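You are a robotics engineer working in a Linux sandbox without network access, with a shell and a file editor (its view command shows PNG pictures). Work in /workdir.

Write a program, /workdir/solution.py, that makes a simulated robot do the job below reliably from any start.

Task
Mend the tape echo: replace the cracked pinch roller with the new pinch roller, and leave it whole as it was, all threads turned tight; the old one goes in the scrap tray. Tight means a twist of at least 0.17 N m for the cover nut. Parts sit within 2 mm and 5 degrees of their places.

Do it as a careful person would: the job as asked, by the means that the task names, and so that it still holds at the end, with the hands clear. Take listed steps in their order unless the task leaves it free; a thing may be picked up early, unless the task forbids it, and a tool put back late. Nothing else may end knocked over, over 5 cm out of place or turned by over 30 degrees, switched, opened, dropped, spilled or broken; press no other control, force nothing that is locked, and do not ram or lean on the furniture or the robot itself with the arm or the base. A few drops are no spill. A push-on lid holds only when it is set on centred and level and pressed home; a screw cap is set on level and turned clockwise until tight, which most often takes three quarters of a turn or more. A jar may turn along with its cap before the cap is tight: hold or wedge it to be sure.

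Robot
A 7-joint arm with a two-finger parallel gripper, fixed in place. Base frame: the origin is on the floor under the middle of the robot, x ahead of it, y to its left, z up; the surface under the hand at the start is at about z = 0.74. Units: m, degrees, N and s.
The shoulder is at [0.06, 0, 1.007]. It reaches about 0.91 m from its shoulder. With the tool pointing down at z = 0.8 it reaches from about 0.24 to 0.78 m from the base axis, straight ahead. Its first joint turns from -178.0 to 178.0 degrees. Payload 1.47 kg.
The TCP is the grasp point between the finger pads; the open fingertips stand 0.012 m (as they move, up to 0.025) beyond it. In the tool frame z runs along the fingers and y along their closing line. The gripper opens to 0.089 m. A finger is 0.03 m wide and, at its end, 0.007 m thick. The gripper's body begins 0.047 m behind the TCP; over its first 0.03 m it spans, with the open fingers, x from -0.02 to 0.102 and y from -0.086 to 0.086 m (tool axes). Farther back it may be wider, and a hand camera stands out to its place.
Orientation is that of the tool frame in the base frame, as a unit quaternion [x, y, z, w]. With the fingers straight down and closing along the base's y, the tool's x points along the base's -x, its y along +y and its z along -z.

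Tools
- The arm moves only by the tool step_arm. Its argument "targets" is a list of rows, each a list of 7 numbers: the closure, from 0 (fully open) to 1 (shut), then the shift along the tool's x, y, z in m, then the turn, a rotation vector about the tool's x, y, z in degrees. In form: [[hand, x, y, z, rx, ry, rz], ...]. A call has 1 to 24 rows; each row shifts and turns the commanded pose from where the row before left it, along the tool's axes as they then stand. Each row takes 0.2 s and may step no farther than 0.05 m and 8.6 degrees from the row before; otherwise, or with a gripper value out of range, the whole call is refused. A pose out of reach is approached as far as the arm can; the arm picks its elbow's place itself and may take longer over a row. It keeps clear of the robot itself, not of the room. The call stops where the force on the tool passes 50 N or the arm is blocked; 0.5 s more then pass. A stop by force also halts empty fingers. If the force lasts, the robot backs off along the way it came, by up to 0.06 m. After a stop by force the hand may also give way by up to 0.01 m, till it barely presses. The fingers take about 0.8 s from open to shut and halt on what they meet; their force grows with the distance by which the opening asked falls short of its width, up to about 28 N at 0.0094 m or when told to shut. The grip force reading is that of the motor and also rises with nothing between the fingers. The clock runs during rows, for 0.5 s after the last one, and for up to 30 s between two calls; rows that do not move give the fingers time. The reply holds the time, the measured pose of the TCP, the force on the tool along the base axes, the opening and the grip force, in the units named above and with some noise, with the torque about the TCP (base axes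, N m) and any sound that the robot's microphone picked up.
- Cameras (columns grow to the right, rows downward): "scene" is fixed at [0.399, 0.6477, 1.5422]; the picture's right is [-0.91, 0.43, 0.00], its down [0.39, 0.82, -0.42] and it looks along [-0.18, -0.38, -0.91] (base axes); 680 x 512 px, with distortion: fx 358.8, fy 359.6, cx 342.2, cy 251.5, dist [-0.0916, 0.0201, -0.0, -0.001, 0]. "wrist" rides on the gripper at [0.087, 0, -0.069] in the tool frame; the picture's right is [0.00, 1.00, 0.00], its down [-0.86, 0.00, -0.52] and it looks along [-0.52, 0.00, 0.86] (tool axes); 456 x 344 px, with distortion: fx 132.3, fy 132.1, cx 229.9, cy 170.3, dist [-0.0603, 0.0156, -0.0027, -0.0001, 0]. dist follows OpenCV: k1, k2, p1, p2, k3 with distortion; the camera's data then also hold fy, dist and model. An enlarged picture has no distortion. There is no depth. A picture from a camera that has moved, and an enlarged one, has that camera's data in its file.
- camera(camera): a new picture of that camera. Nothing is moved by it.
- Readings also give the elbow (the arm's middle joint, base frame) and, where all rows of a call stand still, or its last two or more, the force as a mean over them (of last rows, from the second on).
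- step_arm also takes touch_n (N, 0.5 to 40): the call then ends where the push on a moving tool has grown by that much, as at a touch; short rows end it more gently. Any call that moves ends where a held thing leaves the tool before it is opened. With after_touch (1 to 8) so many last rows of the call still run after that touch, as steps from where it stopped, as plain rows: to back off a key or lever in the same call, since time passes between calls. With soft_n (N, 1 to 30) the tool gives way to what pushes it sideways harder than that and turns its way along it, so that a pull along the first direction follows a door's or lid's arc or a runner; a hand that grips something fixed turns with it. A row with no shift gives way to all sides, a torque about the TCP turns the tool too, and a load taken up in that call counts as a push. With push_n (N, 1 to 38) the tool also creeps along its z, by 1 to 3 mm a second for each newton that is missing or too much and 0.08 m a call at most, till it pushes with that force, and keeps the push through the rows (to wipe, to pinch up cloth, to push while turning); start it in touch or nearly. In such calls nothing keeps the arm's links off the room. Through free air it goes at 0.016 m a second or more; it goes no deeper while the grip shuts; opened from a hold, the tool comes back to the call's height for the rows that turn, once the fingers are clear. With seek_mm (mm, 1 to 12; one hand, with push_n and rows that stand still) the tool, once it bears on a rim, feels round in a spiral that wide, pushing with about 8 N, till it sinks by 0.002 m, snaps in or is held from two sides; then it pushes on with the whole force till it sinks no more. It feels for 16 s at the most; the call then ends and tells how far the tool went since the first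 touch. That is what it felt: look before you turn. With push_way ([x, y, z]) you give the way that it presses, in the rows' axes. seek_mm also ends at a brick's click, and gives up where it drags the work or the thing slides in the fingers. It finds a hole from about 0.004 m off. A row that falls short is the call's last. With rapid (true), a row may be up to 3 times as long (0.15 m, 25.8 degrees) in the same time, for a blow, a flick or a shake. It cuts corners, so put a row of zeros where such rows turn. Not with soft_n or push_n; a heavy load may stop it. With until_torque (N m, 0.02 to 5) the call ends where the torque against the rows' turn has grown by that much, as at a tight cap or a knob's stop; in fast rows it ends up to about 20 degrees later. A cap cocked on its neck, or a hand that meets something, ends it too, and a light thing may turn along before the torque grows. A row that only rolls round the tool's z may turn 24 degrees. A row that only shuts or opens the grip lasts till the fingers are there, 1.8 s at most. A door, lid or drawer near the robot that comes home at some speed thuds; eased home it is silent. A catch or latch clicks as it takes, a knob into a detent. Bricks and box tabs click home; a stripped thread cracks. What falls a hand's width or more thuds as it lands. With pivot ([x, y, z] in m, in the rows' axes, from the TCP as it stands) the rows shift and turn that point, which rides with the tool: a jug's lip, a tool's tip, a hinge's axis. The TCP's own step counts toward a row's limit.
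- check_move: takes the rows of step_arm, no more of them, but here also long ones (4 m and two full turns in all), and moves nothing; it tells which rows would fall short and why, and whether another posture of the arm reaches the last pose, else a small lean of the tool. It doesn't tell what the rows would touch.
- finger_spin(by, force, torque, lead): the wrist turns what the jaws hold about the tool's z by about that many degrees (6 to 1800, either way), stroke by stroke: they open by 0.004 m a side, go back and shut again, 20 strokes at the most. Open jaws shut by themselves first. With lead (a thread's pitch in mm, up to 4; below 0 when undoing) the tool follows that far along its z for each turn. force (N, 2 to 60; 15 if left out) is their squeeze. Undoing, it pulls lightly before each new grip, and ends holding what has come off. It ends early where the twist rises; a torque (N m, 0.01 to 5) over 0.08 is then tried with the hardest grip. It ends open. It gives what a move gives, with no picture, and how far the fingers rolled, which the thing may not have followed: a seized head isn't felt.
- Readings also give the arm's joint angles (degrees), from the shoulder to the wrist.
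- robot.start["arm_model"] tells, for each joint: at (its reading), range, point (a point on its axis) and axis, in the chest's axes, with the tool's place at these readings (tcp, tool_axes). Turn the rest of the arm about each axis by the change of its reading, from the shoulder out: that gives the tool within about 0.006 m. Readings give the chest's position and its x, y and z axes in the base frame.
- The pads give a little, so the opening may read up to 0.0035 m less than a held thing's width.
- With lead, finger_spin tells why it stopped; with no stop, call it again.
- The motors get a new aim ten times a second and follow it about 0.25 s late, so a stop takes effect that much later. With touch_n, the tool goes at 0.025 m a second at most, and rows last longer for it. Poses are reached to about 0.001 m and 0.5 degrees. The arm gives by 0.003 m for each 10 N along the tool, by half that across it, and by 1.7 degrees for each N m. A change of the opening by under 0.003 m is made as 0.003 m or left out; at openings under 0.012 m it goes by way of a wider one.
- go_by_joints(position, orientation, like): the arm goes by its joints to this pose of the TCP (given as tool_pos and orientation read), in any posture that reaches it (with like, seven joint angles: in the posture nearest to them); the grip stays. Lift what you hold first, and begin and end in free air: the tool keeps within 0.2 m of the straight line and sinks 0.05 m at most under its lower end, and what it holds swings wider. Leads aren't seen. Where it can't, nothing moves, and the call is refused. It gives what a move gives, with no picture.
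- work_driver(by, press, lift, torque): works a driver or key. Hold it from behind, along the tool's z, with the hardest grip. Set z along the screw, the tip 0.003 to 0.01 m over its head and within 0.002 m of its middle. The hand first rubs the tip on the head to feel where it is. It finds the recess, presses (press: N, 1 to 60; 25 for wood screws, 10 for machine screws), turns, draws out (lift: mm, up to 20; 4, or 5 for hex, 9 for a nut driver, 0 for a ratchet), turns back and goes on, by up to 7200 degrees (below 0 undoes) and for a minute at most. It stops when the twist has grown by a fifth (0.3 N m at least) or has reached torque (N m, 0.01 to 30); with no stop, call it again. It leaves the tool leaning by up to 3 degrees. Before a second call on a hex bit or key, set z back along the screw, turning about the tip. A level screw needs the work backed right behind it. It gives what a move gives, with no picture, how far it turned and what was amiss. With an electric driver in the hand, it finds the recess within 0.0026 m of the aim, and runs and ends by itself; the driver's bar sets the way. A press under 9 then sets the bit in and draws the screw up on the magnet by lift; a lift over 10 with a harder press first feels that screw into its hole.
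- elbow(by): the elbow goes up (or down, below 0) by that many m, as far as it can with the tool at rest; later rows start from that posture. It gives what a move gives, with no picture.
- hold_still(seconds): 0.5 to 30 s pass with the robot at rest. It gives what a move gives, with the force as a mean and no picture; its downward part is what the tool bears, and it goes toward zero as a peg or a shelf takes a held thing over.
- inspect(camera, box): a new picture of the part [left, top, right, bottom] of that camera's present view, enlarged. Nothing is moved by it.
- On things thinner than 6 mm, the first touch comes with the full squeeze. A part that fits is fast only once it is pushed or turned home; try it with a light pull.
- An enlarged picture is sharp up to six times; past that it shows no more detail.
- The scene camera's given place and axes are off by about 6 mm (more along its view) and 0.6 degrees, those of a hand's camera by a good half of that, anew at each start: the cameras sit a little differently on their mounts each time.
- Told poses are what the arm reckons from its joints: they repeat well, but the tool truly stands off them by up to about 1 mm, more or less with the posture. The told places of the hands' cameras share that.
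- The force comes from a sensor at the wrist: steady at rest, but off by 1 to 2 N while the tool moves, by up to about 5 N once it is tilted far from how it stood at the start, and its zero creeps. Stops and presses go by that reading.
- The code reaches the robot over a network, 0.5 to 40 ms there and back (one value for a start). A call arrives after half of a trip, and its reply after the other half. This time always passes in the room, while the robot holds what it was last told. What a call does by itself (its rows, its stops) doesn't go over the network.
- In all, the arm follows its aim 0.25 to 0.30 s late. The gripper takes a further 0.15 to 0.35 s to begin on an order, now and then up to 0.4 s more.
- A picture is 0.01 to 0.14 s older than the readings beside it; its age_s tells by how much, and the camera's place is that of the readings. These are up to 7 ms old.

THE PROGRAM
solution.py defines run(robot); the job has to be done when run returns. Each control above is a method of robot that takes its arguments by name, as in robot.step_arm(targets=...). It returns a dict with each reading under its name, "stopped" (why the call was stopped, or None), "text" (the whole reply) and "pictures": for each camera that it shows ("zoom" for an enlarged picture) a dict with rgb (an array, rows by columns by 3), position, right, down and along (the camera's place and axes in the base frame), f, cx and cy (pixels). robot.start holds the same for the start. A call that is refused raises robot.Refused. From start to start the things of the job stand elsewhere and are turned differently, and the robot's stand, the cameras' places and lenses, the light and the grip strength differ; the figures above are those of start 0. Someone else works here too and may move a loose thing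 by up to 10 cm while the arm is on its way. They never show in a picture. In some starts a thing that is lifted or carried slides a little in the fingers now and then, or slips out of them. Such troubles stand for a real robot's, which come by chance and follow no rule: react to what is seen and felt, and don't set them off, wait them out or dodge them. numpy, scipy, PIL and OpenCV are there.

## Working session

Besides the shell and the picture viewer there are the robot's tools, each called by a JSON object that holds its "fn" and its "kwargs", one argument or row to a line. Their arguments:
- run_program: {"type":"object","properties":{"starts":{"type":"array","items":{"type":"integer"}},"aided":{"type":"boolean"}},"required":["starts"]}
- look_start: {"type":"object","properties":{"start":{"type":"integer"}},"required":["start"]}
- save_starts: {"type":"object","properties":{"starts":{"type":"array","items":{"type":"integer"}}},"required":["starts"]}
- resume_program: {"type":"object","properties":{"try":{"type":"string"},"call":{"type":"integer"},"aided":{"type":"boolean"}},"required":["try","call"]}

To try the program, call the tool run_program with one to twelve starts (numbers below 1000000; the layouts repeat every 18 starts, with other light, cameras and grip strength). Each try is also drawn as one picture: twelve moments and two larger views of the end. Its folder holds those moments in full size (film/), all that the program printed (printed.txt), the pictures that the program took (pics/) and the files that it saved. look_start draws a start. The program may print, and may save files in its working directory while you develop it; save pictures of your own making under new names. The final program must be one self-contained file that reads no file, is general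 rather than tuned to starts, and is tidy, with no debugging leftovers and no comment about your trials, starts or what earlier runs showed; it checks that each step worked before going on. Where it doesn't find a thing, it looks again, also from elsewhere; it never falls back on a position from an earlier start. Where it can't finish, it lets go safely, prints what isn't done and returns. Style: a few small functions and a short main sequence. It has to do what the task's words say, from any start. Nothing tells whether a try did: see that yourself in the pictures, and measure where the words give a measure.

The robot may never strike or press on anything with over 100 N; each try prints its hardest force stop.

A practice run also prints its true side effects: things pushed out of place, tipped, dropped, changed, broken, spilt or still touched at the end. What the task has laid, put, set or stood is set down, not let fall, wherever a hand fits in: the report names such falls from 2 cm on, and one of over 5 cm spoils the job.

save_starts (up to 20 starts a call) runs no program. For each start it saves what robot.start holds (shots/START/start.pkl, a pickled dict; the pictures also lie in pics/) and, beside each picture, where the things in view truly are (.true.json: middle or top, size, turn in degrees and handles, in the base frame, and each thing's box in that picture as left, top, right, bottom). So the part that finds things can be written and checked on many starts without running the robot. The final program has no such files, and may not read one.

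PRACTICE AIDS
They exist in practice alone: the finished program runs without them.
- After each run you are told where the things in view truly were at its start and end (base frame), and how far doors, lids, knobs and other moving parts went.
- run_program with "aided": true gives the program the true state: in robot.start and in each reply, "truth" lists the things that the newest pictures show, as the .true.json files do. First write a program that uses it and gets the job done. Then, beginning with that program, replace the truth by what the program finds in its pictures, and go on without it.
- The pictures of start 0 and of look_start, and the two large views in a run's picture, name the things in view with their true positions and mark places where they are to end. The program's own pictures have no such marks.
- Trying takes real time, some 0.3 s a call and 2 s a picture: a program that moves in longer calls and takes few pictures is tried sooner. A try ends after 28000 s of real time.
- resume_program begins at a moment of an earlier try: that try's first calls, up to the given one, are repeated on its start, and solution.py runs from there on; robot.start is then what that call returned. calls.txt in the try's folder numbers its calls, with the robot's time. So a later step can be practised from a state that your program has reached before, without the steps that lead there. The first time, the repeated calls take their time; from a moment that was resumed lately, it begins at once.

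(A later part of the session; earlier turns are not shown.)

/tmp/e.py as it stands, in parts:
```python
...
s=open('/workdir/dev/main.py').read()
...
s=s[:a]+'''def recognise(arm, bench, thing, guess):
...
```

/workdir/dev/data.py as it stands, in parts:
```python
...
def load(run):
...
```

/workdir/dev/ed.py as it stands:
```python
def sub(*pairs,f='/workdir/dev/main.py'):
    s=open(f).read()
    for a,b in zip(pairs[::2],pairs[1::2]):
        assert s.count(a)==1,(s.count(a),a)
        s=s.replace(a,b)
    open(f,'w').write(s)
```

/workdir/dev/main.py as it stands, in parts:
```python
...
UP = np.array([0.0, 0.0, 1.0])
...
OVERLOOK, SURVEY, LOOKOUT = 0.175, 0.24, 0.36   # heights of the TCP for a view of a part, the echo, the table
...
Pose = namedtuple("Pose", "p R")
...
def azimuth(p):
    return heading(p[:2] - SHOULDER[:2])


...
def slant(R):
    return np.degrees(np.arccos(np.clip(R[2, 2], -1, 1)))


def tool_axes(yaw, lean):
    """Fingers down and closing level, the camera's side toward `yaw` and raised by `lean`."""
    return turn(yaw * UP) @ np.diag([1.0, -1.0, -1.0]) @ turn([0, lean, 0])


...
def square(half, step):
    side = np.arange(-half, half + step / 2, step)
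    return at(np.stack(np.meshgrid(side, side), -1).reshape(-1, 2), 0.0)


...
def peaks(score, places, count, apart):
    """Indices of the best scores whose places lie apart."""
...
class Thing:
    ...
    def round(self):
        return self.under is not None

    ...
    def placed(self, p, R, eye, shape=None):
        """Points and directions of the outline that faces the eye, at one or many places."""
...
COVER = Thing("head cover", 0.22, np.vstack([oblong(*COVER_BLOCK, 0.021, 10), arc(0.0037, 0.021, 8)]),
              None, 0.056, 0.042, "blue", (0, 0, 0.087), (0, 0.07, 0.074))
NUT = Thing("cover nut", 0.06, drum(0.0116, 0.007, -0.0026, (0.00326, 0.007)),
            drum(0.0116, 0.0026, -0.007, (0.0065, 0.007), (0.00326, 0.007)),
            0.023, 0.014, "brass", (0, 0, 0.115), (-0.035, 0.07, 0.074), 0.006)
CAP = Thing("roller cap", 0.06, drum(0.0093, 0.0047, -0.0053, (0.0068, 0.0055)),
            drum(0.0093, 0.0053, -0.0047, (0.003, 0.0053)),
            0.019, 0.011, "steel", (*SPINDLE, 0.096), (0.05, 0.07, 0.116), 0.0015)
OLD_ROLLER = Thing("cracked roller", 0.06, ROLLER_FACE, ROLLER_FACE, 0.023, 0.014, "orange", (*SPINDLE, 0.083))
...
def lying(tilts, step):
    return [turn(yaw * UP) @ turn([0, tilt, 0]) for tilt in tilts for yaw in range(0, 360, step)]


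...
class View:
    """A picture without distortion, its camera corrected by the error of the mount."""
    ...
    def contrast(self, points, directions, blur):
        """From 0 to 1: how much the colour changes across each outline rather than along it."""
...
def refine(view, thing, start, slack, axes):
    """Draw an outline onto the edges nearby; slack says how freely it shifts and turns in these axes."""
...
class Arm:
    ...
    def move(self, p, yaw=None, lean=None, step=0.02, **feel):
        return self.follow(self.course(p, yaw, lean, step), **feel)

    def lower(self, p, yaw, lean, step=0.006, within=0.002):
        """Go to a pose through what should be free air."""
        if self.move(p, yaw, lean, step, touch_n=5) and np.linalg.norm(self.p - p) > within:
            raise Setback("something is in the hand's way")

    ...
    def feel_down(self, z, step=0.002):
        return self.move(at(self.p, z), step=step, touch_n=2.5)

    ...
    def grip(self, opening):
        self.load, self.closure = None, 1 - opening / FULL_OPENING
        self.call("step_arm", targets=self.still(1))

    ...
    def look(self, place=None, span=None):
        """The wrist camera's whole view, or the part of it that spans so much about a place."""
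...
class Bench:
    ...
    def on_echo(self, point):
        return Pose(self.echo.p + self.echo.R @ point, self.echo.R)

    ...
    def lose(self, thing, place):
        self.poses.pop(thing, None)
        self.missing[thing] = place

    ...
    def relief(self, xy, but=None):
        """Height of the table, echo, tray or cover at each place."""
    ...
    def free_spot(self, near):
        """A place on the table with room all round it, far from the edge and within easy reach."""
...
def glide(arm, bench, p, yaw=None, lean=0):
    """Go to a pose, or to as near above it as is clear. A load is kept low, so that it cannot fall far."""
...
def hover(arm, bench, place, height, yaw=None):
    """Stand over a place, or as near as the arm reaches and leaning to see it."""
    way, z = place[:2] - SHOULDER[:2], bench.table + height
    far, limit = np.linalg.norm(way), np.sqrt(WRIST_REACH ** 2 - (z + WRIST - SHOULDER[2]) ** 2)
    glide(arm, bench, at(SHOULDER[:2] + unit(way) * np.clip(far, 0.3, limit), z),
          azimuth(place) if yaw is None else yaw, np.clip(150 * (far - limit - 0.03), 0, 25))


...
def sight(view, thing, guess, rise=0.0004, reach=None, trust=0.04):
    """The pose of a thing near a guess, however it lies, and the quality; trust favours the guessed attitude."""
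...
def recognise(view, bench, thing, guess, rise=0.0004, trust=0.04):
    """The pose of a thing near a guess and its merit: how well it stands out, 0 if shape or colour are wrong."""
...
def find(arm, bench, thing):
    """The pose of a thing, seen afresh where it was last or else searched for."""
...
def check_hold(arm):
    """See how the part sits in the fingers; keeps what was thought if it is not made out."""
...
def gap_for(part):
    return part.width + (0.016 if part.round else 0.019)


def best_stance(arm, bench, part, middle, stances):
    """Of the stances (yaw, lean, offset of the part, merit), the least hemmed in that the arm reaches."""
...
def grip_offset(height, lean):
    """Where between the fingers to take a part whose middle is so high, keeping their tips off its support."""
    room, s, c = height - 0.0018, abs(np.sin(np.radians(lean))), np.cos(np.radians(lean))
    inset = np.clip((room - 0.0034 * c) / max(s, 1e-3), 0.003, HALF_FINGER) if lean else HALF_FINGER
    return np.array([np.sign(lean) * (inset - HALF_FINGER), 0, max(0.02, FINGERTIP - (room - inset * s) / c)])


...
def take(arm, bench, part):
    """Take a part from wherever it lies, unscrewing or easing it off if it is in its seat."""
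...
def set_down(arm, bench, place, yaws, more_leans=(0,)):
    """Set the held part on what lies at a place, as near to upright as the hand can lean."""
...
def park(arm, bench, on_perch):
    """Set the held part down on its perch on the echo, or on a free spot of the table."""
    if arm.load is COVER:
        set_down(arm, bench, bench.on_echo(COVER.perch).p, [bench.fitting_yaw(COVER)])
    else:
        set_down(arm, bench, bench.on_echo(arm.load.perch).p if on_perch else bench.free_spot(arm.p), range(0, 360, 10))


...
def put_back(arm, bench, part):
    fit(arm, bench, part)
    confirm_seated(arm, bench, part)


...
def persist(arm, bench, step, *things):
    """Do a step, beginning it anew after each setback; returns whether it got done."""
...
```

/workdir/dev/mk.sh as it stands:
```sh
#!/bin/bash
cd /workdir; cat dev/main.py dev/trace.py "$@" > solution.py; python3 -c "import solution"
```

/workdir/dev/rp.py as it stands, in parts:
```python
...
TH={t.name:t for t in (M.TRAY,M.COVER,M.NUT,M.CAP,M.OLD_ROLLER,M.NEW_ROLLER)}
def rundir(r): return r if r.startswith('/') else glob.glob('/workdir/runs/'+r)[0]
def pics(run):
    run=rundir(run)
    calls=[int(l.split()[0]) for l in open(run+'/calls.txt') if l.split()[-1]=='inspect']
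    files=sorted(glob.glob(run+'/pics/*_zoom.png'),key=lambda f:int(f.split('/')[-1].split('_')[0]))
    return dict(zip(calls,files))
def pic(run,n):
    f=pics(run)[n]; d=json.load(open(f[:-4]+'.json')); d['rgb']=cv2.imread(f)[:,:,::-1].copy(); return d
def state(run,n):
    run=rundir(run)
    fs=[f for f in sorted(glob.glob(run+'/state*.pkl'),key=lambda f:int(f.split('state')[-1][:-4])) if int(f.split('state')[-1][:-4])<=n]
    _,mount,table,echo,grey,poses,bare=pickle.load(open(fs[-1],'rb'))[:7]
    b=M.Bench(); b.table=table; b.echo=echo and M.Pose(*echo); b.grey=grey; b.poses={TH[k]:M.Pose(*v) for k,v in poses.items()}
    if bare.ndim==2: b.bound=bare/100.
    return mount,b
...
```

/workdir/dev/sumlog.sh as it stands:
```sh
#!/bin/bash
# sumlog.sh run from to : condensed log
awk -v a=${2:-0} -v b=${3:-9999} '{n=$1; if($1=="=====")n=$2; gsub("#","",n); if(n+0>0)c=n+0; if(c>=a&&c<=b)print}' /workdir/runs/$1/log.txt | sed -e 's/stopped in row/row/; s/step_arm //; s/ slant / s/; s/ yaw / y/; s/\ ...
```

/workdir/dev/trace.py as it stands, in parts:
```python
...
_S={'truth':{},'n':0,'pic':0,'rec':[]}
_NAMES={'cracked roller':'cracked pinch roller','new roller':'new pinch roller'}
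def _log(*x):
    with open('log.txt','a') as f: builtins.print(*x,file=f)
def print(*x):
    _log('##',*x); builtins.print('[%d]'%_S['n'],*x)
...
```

View /workdir/dev/a.png

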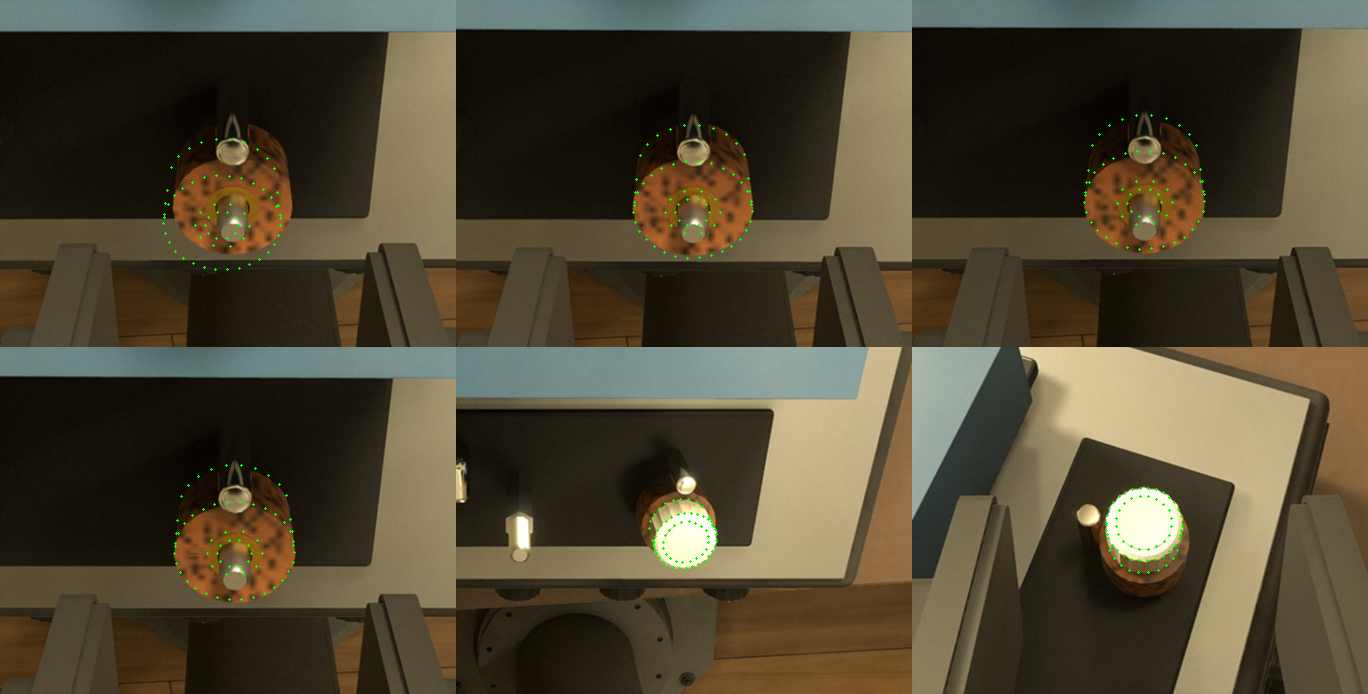

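```bash
cd /workdir/dev; cat > u12.py <<'E'
from rp import *
from main import *
import collections
from multiprocessing import Pool
NAMES={'cracked roller':'cracked pinch roller','new roller':'new pinch roller'}
jobs=[]
for run in ('018_start1','019_start4','019_start8','015_start0'):
    rec=pickle.load(open(rundir(run)+'/rec.pkl','rb')); P=pics(run); L=open(rundir(run)+'/log.txt').read().split('\n'); hold={int(l.split()[0][1:]) for l in L if ' hold ' in l}
    for r in rec:
        if r[1] not in TH or not TH[r[1]].round or r[0] not in P or r[0] in hold or r[0]<35: continue
        t=r[9].get(NAMES.get(r[1],r[1]))
        if t and t['tilt']<3 and np.linalg.norm((r[2]-t['centre'])[:2])<0.007 and r[6] is not None and r[7]/np.linalg.norm(r[5]-r[2])>3900: jobs.append((run,r,t))
def one(j):
    run,r,t=j; th=TH[r[1]]; mount,b=state(run,r[0]); out=[]
    rng=np.random.default_rng(r[0]); off=np.r_[rng.normal(0,.001,2),0]
    for res in (9000,3800,3000):
        p=pic(run,r[0]); k=min(1,res/(r[7]/np.linalg.norm(r[5]-r[2])))
        p['rgb']=cv2.resize(p['rgb'],None,fx=k,fy=k,interpolation=cv2.INTER_AREA); p['f']*=k; p['cx']=(p['cx']+.5)*k-.5; p['cy']=(p['cy']+.5)*k-.5
        v=View(p,mount); v.eye,v.axes=r[5],r[6]; c=np.array(t['centre'])+[0,0,b.table-0.74]
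        pose,q=sight(v,th,Pose(c+off,np.eye(3)),trust=0.0); out.append((np.linalg.norm((pose.p-c)[:2])*1000,q,slant(pose.R)>10))
    return r[1],out
R=Pool(2).map(one,jobs)
for n in set(r[0] for r in R):
    A=np.array([r[1] for r in R if r[0]==n]); print(n,len(A))
    for i in range(3): print('   err med/max %.2f %.2f  q min/med %.2f %.2f wrong att %d'%(np.median(A[:,i,0]),A[:,i,0].max(),A[:,i,1].min(),np.median(A[:,i,1]),A[:,i,2].sum()))
E
time python3 u12.py
```

```text
roller cap 30
   err med/max 0.88 2.13  q min/med 0.63 0.75 wrong att 1
   err med/max 0.89 2.14  q min/med 0.64 0.80 wrong att 1
   err med/max 0.85 2.18  q min/med 0.69 0.85 wrong att 1
new roller 16
   err med/max 0.82 1.95  q min/med 0.66 0.77 wrong att 0
   err med/max 0.81 1.93  q min/med 0.67 0.78 wrong att 0
   err med/max 0.82 1.94  q min/med 0.72 0.80 wrong att 0
cracked roller 15
   err med/max 0.93 2.05  q min/med 0.73 0.74 wrong att 0
   err med/max 0.93 2.05  q min/med 0.72 0.75 wrong att 0
   err med/max 0.88 2.05  q min/med 0.75 0.78 wrong att 0
cover nut 23
   err med/max 1.28 2.19  q min/med 0.58 0.61 wrong att 0
   err med/max 1.22 2.17  q min/med 0.62 0.71 wrong att 0
   err med/max 1.26 2.13  q min/med 0.68 0.78 wrong att 0
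real	0m49.937s
user	1m37.011s
sys	0m0.280s
```

```bash
cd /workdir/dev; cat > u11.py <<'E'
from rp import *
from main import *
for run,ns,th in(('019_start4',(174,204),OLD_ROLLER),):
    rec=pickle.load(open(rundir(run)+'/rec.pkl','rb')); mount,b=state(run,ns[0])
    for n in ns:
        r=[x for x in rec if x[0]==n][-1]; print(r[7]/np.linalg.norm(r[5]-r[2]),b.poses[th].p,r[9]['cracked pinch roller']['centre'],b.table)
        for res in (9000,3800,3000):
          p=pic(run,n); k=min(1,res/(r[7]/np.linalg.norm(r[5]-r[2])))
          p['rgb']=cv2.resize(p['rgb'],None,fx=k,fy=k,interpolation=cv2.INTER_AREA); p['f']*=k; p['cx']=(p['cx']+.5)*k-.5; p['cy']=(p['cy']+.5)*k-.5
          v=View(p,mount); v.eye,v.axes=r[5],r[6]; rng=np.random.default_rng(1)
          print(n,res,[round(sight(v,th,Pose(b.poses[th].p+np.r_[rng.normal(0,.001,2),0],np.eye(3)),trust=.15)[1],2) for _ in range(10)])
E
python3 u11.py
```

```text
5102.403461124927 [0.3922 0.3889 0.8232] [0.392, 0.389, 0.823] 0.7402
174 9000 [np.float64(0.75), np.float64(0.75), np.float64(0.74), np.float64(0.75), np.float64(0.74), np.float64(0.74), np.float64(0.75), np.float64(0.75), np.float64(0.74), np.float64(0.75)]
174 3800 [np.float64(0.75), np.float64(0.75), np.float64(0.75), np.float64(0.75), np.float64(0.75), np.float64(0.75), np.float64(0.75), np.float64(0.75), np.float64(0.76), np.float64(0.75)]
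174 3000 [np.float64(0.79), np.float64(0.79), np.float64(0.79), np.float64(0.79), np.float64(0.79), np.float64(0.8), np.float64(0.79), np.float64(0.79), np.float64(0.79), np.float64(0.79)]
5163.508590045446 [0.3922 0.3889 0.8232] [0.392, 0.389, 0.823] 0.7402
204 9000 [np.float64(0.74), np.float64(0.74), np.float64(0.74), np.float64(0.73), np.float64(0.73), np.float64(0.73), np.float64(0.75), np.float64(0.74), np.float64(0.73), np.float64(0.75)]
204 3800 [np.float64(0.76), np.float64(0.76), np.float64(0.77), np.float64(0.76), np.float64(0.77), np.float64(0.78), np.float64(0.76), np.float64(0.76), np.float64(0.76), np.float64(0.76)]
204 3000 [np.float64(0.77), np.float64(0.81), np.float64(0.77), np.float64(0.77), np.float64(0.81), np.float64(0.8), np.float64(0.8), np.float64(0.79), np.float64(0.79), np.float64(0.79)]
```

```bash
cd /workdir/dev; cat > u11.py <<'E'
from rp import *
from main import *
run,n,th='019_start4',204,OLD_ROLLER
rec=pickle.load(open(rundir(run)+'/rec.pkl','rb')); mount,b=state(run,n)
r=[x for x in rec if x[0]==n][-1]; v=View(pic(run,n),mount); v.eye,v.axes=r[5],r[6]
g=b.poses[th]; print(g)
for G in (g,Pose(g.p,np.eye(3)),Pose(g.p+[.0003,0,0],np.eye(3))): p,q=sight(v,th,G,trust=.15); print(p.p,q)
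for x in rec:
    if x[1]==th.name: print(x[0],x[2],round(x[4],2),x[5])
E
python3 u11.py
```

```text
Pose(p=array([0.3922, 0.3889, 0.8232]), R=array([[ 0.6557,  0.755 ,  0.    ],
       [-0.755 ,  0.6557,  0.    ],
       [ 0.    ,  0.    ,  1.    ]]))
[0.3928 0.3891 0.8232] 0.3397442858347298
[0.3928 0.3891 0.8232] 0.3397442859245744
[0.392  0.3885 0.8232] 0.7005705233223589
169 [0.3919 0.3883 0.8232] 0.81 [0.4384 0.4956 1.0493]
174 [0.3948 0.3853 0.8277] 0.44 [0.4584 0.4471 0.953 ]
184 [0.3922 0.3885 0.8232] 0.79 [0.439  0.4966 1.0503]
188 [0.396  0.3862 0.8277] 0.45 [0.4577 0.4473 0.9529]
199 [0.392  0.3882 0.8232] 0.8 [0.4377 0.4953 1.0504]
204 [0.3931 0.3894 0.8277] 0.38 [0.4582 0.4469 0.9526]
214 [0.392  0.3885 0.8232] 0.81 [0.4379 0.4957 1.05  ]
218 [0.3922 0.3882 0.8232] 0.73 [0.4582 0.4472 0.9519]
223 [0.3922 0.388  0.8356] 0.77 [0.4581 0.4474 0.9253]
228 [0.2124 0.6016 0.7851] 0.85 [0.296  0.6328 0.8745]
235 [0.211  0.6002 0.7512] 0.89 [0.231  0.6863 0.9849]
```

```bash
cd /workdir/dev; cat >> u11.py <<'E'
for off in (0,.0003):
    pl=g.p+[off,0,0]+square(0.0045,0.0015); s=v.contrast(*th.placed(pl,np.eye(3),v.eye),4.6); print((s.reshape(7,7)*100).round().astype(int))
    for i in peaks(s,pl,4,.00225): p,q=refine(v,th,Pose(pl[i],np.eye(3)),np.array([.005,.005,.0004,.5,.5,8]),np.eye(3)); print(pl[i],p.p,q)
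E
python3 u11.py | tail -22
```

```text
[[37 43 46 35 30 26 24]
 [36 45 46 42 27 20 26]
 [37 45 53 49 37 23 25]
 [37 38 49 50 45 30 28]
 [29 32 27 38 40 33 23]
 [27 22 21 26 32 28 23]
 [27 25 20 21 25 22 30]]
[0.3907 0.3874 0.8232] [0.3913 0.3878 0.8232] 0.32250183888324296
[0.3907 0.3844 0.8232] [0.3903 0.384  0.8232] 0.3175562290281187
[0.3937 0.3889 0.8232] [0.3928 0.3891 0.8232] 0.3397442859245744
[0.3877 0.3889 0.8232] [0.3875 0.3892 0.8232] 0.22716863477443963
[[37 44 45 33 28 27 22]
 [40 46 45 40 24 22 26]
 [38 48 53 46 33 22 24]
 [37 39 51 48 42 29 29]
 [30 31 30 40 38 32 23]
 [27 21 21 27 32 28 23]
 [25 22 21 22 26 23 28]]
[0.391  0.3874 0.8232] [0.392  0.3885 0.8232] 0.7005705233223589
[0.391  0.3844 0.8232] [0.3912 0.3839 0.8232] 0.337674159591168
[0.394  0.3889 0.8232] [0.3939 0.389  0.8232] 0.28778979645950226
[0.388  0.3859 0.8232] [0.3883 0.3861 0.8232] 0.3333369573202416
```

```bash
cd /workdir/dev; python3 - <<'E'
from ed import sub
sub('Thing("cover nut", 0.06,','Thing("cover nut", 0.09,','Thing("roller cap", 0.06,','Thing("roller cap", 0.09,',
'Thing("cracked roller", 0.06,','Thing("cracked roller", 0.09,','Thing("new roller", 0.06,','Thing("new roller", 0.09,',
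'thing.span / 20','thing.span / 30','(thing.span / 30) ** 2','(thing.span / 40) ** 2',
'0.07 if part.round else 0.16','min(part.span, 0.16)','arm.look(pose.p, thing.span + 0.02)','arm.look(pose.p, 1.2 * thing.span)',
'for reach in (8, 5, 3, 3):','for reach in (9, 7, 5, 3, 3):','arm.look(nut.p, 0.08)','arm.look(nut.p, NUT.span)')
E
cat > xflip.py <<'E'

def _tip(arm,bench,part,yaw=None):
    """take a part at lean -30 and set it down at lean 60 (dev only, by truth)"""
    t=_S['truth'][_NAMES.get(part.name,part.name)]
    p=np.array(t['centre'])+[0,0,bench.table-0.74]; yaw=azimuth(p)+20
    h=p[2]-bench.relief(p); off=grip_offset(h,-30); R=tool_axes(yaw,-30)
    arm.grip(gap_for(part)+0.006); glide(arm,bench,p-R@(off+(0,0,.04)),yaw,-30); arm.lower(p-R@off,yaw,-30,0.003,0.006); arm.grip(0)
    arm.move(arm.p+0.04*UP); R=tool_axes(yaw,60); arm.move(p+0.05*UP-R@off,yaw,60); arm.feel_down(p[2]-0.02)
    arm.grip(gap_for(part)); arm.move(arm.p+0.05*UP,step=0.01); arm.move(arm.p+0.05*UP,yaw,0)
    _views(arm,bench,part,p)
def _views(arm,bench,part,p):
    for swing in (-60,0,60):
        hover(arm,bench,p,OVERLOOK,azimuth(p)+swing); v=arm.look(p,part.span)
        t=_S['truth'][_NAMES.get(part.name,part.name)]; _log('TRUTH',t)
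        recognise(v,bench,part,Pose(np.array(t['centre']),lying([t['tilt']],360)[0]))
def experiment(arm,bench):
    for part in (CAP,NUT):
        if part is NUT:
            take(arm,bench,COVER); check_hold(arm); set_down(arm,bench,bench.on_echo((0,0.04,0)).p*[1,1,0]+[-0.0,0,0],[0]) if 0 else put_back(arm,bench,COVER)
        take(arm,bench,part); check_hold(arm); park(arm,bench,False); find(arm,bench,part)
        _tip(arm,bench,part); _tip(arm,bench,part)
        bench.lose(part,bench.poses[part].p)
        persist(arm,bench,fetch,part)
        if part is CAP: persist(arm,bench,press_on,part)
    persist(arm,bench,stand_clear)
E
sed -i 's/take(arm,bench,COVER); check_hold(arm); set_down.*else put_back/put_back/' xflip.py; grep ===== ../runs/018_start1/log.txt; python3 mkres.py 018_start1 321 xflip.py
```

```text
===== 0 get_bearings t 0.0
===== 15 calibrate t 21.6
===== 32 find scrap tray t 54.8
===== 167 find new roller t 278.4
===== 186 lay_aside cover nut t 297.3
===== 209 lay_aside head cover t 511.9
===== 231 lay_aside roller cap t 542.6
===== 254 scrap cracked roller t 570.5
===== 294 put_back new roller t 624.4
===== 321 press_on roller cap t 660.0
===== 359 put_back head cover t 713.0
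===== 382 screw_on cover nut t 745.1
===== 420 stand_clear t 967.4
```

{"fn": "resume_program", "kwargs": {
  "try": "018_start1",
  "call": 321,
  "aided": true
}}

```text
start 1: the program ran to its end; ended at 704 s after 34 calls; force stops 1, the hardest at 50 N; side effects: echo keeper is still touched; picture: runs/020_start1/film.png
truly, at the start (base frame, m): tape echo middle [0.458, -0.072, 0.8], turned -106.0 degrees; new pinch roller middle [0.475, 0.119, 0.747], turned -58.0 degrees; head cover middle [0.424, -0.062, 0.827], turned -106.0 degrees; cover nut middle [0.424, -0.062, 0.855], turned -106.0 degrees; scrap tray top [0.39, 0.155, 0.744], turned 99.0 degrees; tape echo mix knob middle [0.349, -0.129, 0.778], turned to 135.0 degrees (shut 0.0, open 270.0); badge tin middle [0.37, -0.315, 0.749], turned -78.0 degrees; tape echo repeat knob middle [0.36, -0.088, 0.778], turned to 135.0 degrees (shut 0.0, open 270.0); blue card box left front ear middle [0.382, -0.401, 0.741], turned to -0.0 degrees (shut 90.0, open 0.0); memory stick pack middle [0.47, -0.315, 0.748], turned -6.0 degrees; tape echo time knob middle [0.372, -0.048, 0.778], turned to 135.0 degrees (shut 0.0, open 270.0); blue card box left side middle [0.483, -0.401, 0.741], turned to 0.0 degrees (shut 90.0, open 0.0); blue card box inner wall middle [0.333, -0.52, 0.741], turned to 0.0 degrees (shut 90.0, open 0.0); blue card box wall top middle [0.358, -0.52, 0.741], turned to -0.0 degrees (shut 90.0, open 0.0); blue card box front wall middle [0.384, -0.52, 0.741], turned to -0.0 degrees (shut 90.0, open 0.0); cased cassette middle [0.6, -0.329, 0.775], turned 0.0 degrees
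truly, at the end (base frame, m): tape echo middle [0.457, -0.071, 0.8], turned -106.0 degrees; new pinch roller middle [0.403, -0.107, 0.823], turned -155.0 degrees; head cover middle [0.486, -0.092, 0.835], turned -138.0 degrees; roller cap middle [0.602, -0.169, 0.796], turned -91.0 degrees; cracked pinch roller middle [0.391, 0.156, 0.751], turned -110.0 degrees; scrap tray top [0.39, 0.155, 0.744], turned 99.0 degrees; cased cassette middle [0.6, -0.329, 0.775], turned 0.0 degrees; memory stick pack middle [0.47, -0.315, 0.748], turned -6.0 degrees; tape echo repeat knob middle [0.359, -0.086, 0.778], turned to 135.0 degrees (shut 0.0, open 270.0); tape echo mix knob middle [0.347, -0.127, 0.778], turned to 135.0 degrees (shut 0.0, open 270.0); tape echo time knob middle [0.371, -0.046, 0.778], turned to 135.0 degrees (shut 0.0, open 270.0); blue card box left side middle [0.483, -0.401, 0.741], turned to 0.0 degrees (shut 90.0, open 0.0); badge tin middle [0.37, -0.315, 0.749], turned -78.0 degrees; blue card box left lid wing middle [0.679, -0.411, 0.741], turned to 0.0 degrees (shut 90.0, open 0.0); blue card box left front ear middle [0.382, -0.401, 0.741], turned to -0.0 degrees (shut 90.0, open 0.0); tape echo leaflet middle [0.765, 0.123, 0.873], turned -102.0 degrees
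truly, parts that move: tape echo mix knob turns from 0 (shut) to 270 (open) degrees: 135 at the start, 135 to 135 on the way, 135 at the end; tape echo repeat knob turns from 0 (shut) to 270 (open) degrees: 135 at the start, 135 to 135 on the way, 135 at the end; blue card box left front ear turns from 90 (shut) to 0 (open) degrees: -0 at the start, -0 to -0 on the way, -0 at the end; tape echo time knob turns from 0 (shut) to 270 (open) degrees: 135 at the start, 135 to 135 on the way, 135 at the end; blue card box left side turns from 90 (shut) to 0 (open) degrees: 0 at the start, 0 to 0 on the way, 0 at the end; blue card box inner wall turns from 90 (shut) to 0 (open) degrees: 0 at the start, 0 to 0 on the way, 0 at the end; blue card box wall top turns from 90 (shut) to 0 (open) degrees: -0 at the start, -0 to -0 on the way, -0 at the end; blue card box front wall turns from 90 (shut) to 0 (open) degrees: -0 at the start, -0 to -0 on the way, -0 at the end
[355] Traceback (most recent call last):
  File "solution.py", line 1297, in run
    try: _run(_Proxy(robot))
         ~~~~^^^^^^^^^^^^^^^
  File "solution.py", line 1309, in _resume
    experiment(arm,bench)
    ~~~~~~~~~~^^^^^^^^^^^
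  File "solution.py", line 1336, in experiment
    _tip(arm,bench,part); _tip(arm,bench,part)
    ~~~~^^^^^^^^^^^^^^^^
  File "solution.py", line 1323, in _tip
    arm.move(arm.p+0.04*UP); R=tool_axes(yaw,60); arm.move(p+0.05*UP-R@off,yaw,60); arm.feel_down(p[2]-0.02)
                                                  ~~~~~~~~^^^^^^^^^^^^^^^^^^^^^^^^
  File "solution.py", line 444, in move
    return self.follow(self.course(p, yaw, lean, step), **feel)
           ~~~~~~~~~~~^^^^^^^^^^^^^^^^^^^^^^^^^^^^^^^^^^^^^^^^^
  File "solution.py", line 438, in follow
    raise Setback("the arm was stopped on its way")
<run_path>.Setback: the arm was stopped on its way
```

```bash
cd /workdir/dev; python3 - <<'E'
s=open('xflip.py').read()
a=s.index("    p=np.array(t['centre'])"); b=s.index("def _views")
s=s[:a]+'''    p=np.array(t['centre'])+[0,0,bench.table-0.74]; h=p[2]-bench.table; off=grip_offset(h,-30)
    if yaw is None: yaws=range(0,360,10)
    else: yaws=[yaw]
    yaw,_,_=best_stance(arm,bench,part,p,[(y,-30,off,0) for y in yaws]); R=tool_axes(yaw,-30)
    arm.grip(gap_for(part)+0.006); glide(arm,bench,p-R@(off+(0,0,.04)),yaw,-30); arm.lower(p-R@off,yaw,-30,0.003,0.006); arm.grip(0)
    arm.move(arm.p+0.03*UP); bench.poses.pop(part,None); p=bench.free_spot(p)+0.01*UP
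    yaw,_,_=best_stance(arm,bench,part,p,[(y,60,off,0) for y in range(0,360,10)]); R=tool_axes(yaw,60)
    glide(arm,bench,p+0.03*UP-R@off,yaw,60); arm.feel_down(p[2]-0.02)
    arm.grip(gap_for(part)); arm.move(arm.p+0.05*UP,step=0.01); bench.poses[part]=Pose(p,np.eye(3))
    _views(arm,bench,part,p); return yaw
'''+s[b:]
s=s.replace('_tip(arm,bench,part); _tip(arm,bench,part)','_tip(arm,bench,part,_tip(arm,bench,part))')
open('xflip.py','w').write(s)
E
python3 mkres.py 018_start1 321 xflip.py
```

```text
(no output)
```

{"fn": "resume_program", "kwargs": {
  "try": "018_start1",
  "call": 321,
  "aided": true
}}

```text
start 1: the program ran to its end; ended at 750 s after 55 calls; force stops 0; side effects: none; picture: runs/021_start1/film.png
truly, at the start (base frame, m): tape echo middle [0.458, -0.072, 0.8], turned -106.0 degrees; new pinch roller middle [0.475, 0.119, 0.747], turned -58.0 degrees; head cover middle [0.424, -0.062, 0.827], turned -106.0 degrees; cover nut middle [0.424, -0.062, 0.855], turned -106.0 degrees; scrap tray top [0.39, 0.155, 0.744], turned 99.0 degrees; tape echo mix knob middle [0.349, -0.129, 0.778], turned to 135.0 degrees (shut 0.0, open 270.0); badge tin middle [0.37, -0.315, 0.749], turned -78.0 degrees; tape echo repeat knob middle [0.36, -0.088, 0.778], turned to 135.0 degrees (shut 0.0, open 270.0); blue card box left front ear middle [0.382, -0.401, 0.741], turned to -0.0 degrees (shut 90.0, open 0.0); memory stick pack middle [0.47, -0.315, 0.748], turned -6.0 degrees; tape echo time knob middle [0.372, -0.048, 0.778], turned to 135.0 degrees (shut 0.0, open 270.0); blue card box left side middle [0.483, -0.401, 0.741], turned to 0.0 degrees (shut 90.0, open 0.0); blue card box inner wall middle [0.333, -0.52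, 0.741], turned to 0.0 degrees (shut 90.0, open 0.0); blue card box wall top middle [0.358, -0.52, 0.741], turned to -0.0 degrees (shut 90.0, open 0.0); blue card box front wall middle [0.384, -0.52, 0.741], turned to -0.0 degrees (shut 90.0, open 0.0); cased cassette middle [0.6, -0.329, 0.775], turned 0.0 degrees
truly, at the end (base frame, m): tape echo middle [0.458, -0.072, 0.8], turned -106.0 degrees; new pinch roller middle [0.404, -0.109, 0.823], turned -155.0 degrees; head cover middle [0.49, -0.082, 0.835], turned -106.0 degrees; roller cap middle [0.569, -0.17, 0.745], turned 135.0 degrees; cracked pinch roller middle [0.391, 0.156, 0.751], turned -110.0 degrees; scrap tray top [0.39, 0.155, 0.744], turned 99.0 degrees; cased cassette middle [0.6, -0.329, 0.775], turned 0.0 degrees; memory stick pack middle [0.47, -0.315, 0.748], turned -6.0 degrees; tape echo mix knob middle [0.349, -0.129, 0.778], turned to 135.0 degrees (shut 0.0, open 270.0); tape echo repeat knob middle [0.36, -0.088, 0.778], turned to 135.0 degrees (shut 0.0, open 270.0); tape echo time knob middle [0.372, -0.048, 0.778], turned to 135.0 degrees (shut 0.0, open 270.0); blue card box left back ear middle [0.582, -0.401, 0.741], turned to 0.0 degrees (shut 90.0, open 0.0); badge tin middle [0.37, -0.315, 0.749], turned -78.0 degrees; blue card box left side middle [0.483, -0.401, 0.741], turned to 0.0 degrees (shut 90.0, open 0.0); blue card box left front ear middle [0.382, -0.401, 0.741], turned to -0.0 degrees (shut 90.0, open 0.0); blue card box back wall middle [0.583, -0.52, 0.741], turned to -0.0 degrees (shut 90.0, open 0.0)
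truly, parts that move: tape echo mix knob turns from 0 (shut) to 270 (open) degrees: 135 at the start, 135 to 135 on the way, 135 at the end; tape echo repeat knob turns from 0 (shut) to 270 (open) degrees: 135 at the start, 135 to 135 on the way, 135 at the end; blue card box left front ear turns from 90 (shut) to 0 (open) degrees: -0 at the start, -0 to -0 on the way, -0 at the end; tape echo time knob turns from 0 (shut) to 270 (open) degrees: 135 at the start, 135 to 135 on the way, 135 at the end; blue card box left side turns from 90 (shut) to 0 (open) degrees: 0 at the start, 0 to 0 on the way, 0 at the end; blue card box inner wall turns from 90 (shut) to 0 (open) degrees: 0 at the start, 0 to 0 on the way, 0 at the end; blue card box wall top turns from 90 (shut) to 0 (open) degrees: -0 at the start, -0 to -0 on the way, -0 at the end; blue card box front wall turns from 90 (shut) to 0 (open) degrees: -0 at the start, -0 to -0 on the way, -0 at the end
[376] Traceback (most recent call last):
  File "solution.py", line 1297, in run
    try: _run(_Proxy(robot))
         ~~~~^^^^^^^^^^^^^^^
  File "solution.py", line 1309, in _resume
    experiment(arm,bench)
    ~~~~~~~~~~^^^^^^^^^^^
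  File "solution.py", line 1340, in experiment
    _tip(arm,bench,part,_tip(arm,bench,part))
    ~~~~^^^^^^^^^^^^^^^^^^^^^^^^^^^^^^^^^^^^^
  File "solution.py", line 1324, in _tip
    arm.grip(gap_for(part)+0.006); glide(arm,bench,p-R@(off+(0,0,.04)),yaw,-30); arm.lower(p-R@off,yaw,-30,0.003,0.006); arm.grip(0)
                                                                                 ~~~~~~~~~^^^^^^^^^^^^^^^^^^^^^^^^^^^^^
  File "solution.py", line 449, in lower
    raise Setback("something is in the hand's way")
<run_path>.Setback: something is in the hand's way
```

```bash
cd /workdir/dev; ./sumlog.sh 021_start1 | head -120
```

```text
 322 hold_still {'seconds': 0.5} t 661.1 [0.4051, -0.1092, 0.9152] F [-0.2, 0.2, 0.0] w 0.0388 gf 0.1 [-11.8, -17.1, -5.7, 143.4, -1.8, 53.8, -0.3]
 #326 tape echo q 0.95 [0.4249 -0.0658 0.7409] s0 y-105.9 
 #328 roller cap q 0.51 [0.4785 -0.1338 0.8623] s0 y73.4 err [0.5 -3.8 1.3] tilt 0 M 0.33 
 330 best_stance roller cap at [0.4785 -0.1338 0.8623] rel 2 lean 0 x 0.000 [0, 0, 0, 0, 0, 0]
 #334 roller cap q 0.73 [0.4778 -0.1331 0.8623] s0 y135.8 err [-0.2 -3.1 1.3] tilt 0 M 0.48 
 #339 roller cap q 0.74 [0.4765 -0.1352 0.8743] s0 y146.5 err [0.5 -3.2 1.3] tilt 0 hold [-0.9 2.5 21.4] tilt -0.1 kept 0.74 slid 0.74
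 341 best_stance roller cap at [0.6 -0.168 0.7462] rel 3 lean -0 x -0.001 [0, 0, 0, 0, 0, 0]
 #343 roller cap q 0.80 [0.6003 -0.1678 0.7833] s0 y-45.8 err [0.3 -2.8 0.3] tilt 1 hold [-0.8 2.5 21.3] tilt 0.3 kept 0.80 slid 0.80
 345 {'touch_n': 2.5} t 685.0 [0.6014, -0.1663, 0.7676] F [0.1, 0.1, 0.5] w 0.0188 gf 27.9 row 8: touch 
 #349 roller cap q 0.66 [0.5998 -0.1686 0.7463] s0 y-0.9 err [0.8 -3.6 1.3] tilt 0 M 0.41 
 351 best_stance roller cap at [0.599 -0.165 0.7457] rel 3 lean -30 x 0.012 [0, 0, 0, 0, 0, 0]
 358 best_stance roller cap at [0.6 -0.168 0.7507] rel 113 lean 60 x 0.012 [45, 45, 0, 1, 0, 45]
 363 {'touch_n': 2.5} t 724.4 [0.617, -0.147, 0.8732] F [-0.2, 1.5, -0.6] w 0.0188 gf 27.8 row 5: touch 
 364 {} t 725.6 [0.617, -0.1468, 0.8733] F [0.2, 1.5, -0.5] w 0.0349 gf 0.0 thud 
TRUTH {'name': 'roller cap', 'centre': [0.569, -0.17, 0.745], 'size': [0.019, 0.019, 0.011], 'yaw': 135.0, 'tilt': 180, 'foot_top_z': [0.74, 0.751]}
 #367 roller cap q 0.81 [0.5659 -0.1724 0.7451] s180 y113.0 err [-3.1 -2.4 0.1] tilt 180 M 0.56 
TRUTH {'name': 'roller cap', 'centre': [0.569, -0.17, 0.745], 'size': [0.019, 0.019, 0.011], 'yaw': 135.0, 'tilt': 180, 'foot_top_z': [0.74, 0.751]}
 #369 roller cap q 0.82 [0.5692 -0.1736 0.7451] s180 y176.8 err [0.2 -3.6 0.1] tilt 180 M 0.58 
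TRUTH {'name': 'roller cap', 'centre': [0.569, -0.17, 0.745], 'size': [0.019, 0.019, 0.011], 'yaw': 135.0, 'tilt': 180, 'foot_top_z': [0.74, 0.751]}
 #371 roller cap q 0.82 [0.5719 -0.1711 0.7451] s180 y-123.3 err [2.9 -1.1 0.1] tilt 180 M 0.56 
 373 best_stance roller cap at [0.569 -0.17 0.7457] rel 112 lean -30 x 0.012 [1, 3, 45, 45, 45, 1]
 376 {'touch_n': 5} t 749.7 [0.5617, -0.1807, 0.825] F [0.1, 0.2, -0.2] w 0.0407 gf 0.0 row 15: touch 
## Traceback (most recent call last):
 File "solution.py", line 1297, in run
 try: _run(_Proxy(robot))
 ~~~~^^^^^^^^^^^^^^^
 File "solution.py", line 1309, in _resume
 experiment(arm,bench)
 ~~~~~~~~~~^^^^^^^^^^^
 File "solution.py", line 1340, in experiment
 _tip(arm,bench,part,_tip(arm,bench,part))
 ~~~~^^^^^^^^^^^^^^^^^^^^^^^^^^^^^^^^^^^^^
 File "solution.py", line 1324, in _tip
 arm.grip(gap_for(part)+0.006); glide(arm,bench,p-R@(off+(0,0,.04)),yaw,-30); arm.lower(p-R@off,yaw,-30,0.003,0.006); arm.grip(0)
 ~~~~~~~~~^^^^^^^^^^^^^^^^^^^^^^^^^^^^^
 File "solution.py", line 449, in lower
 raise Setback("something is in the hand's way")
<run_path>.Setback: something is in the hand's way
```

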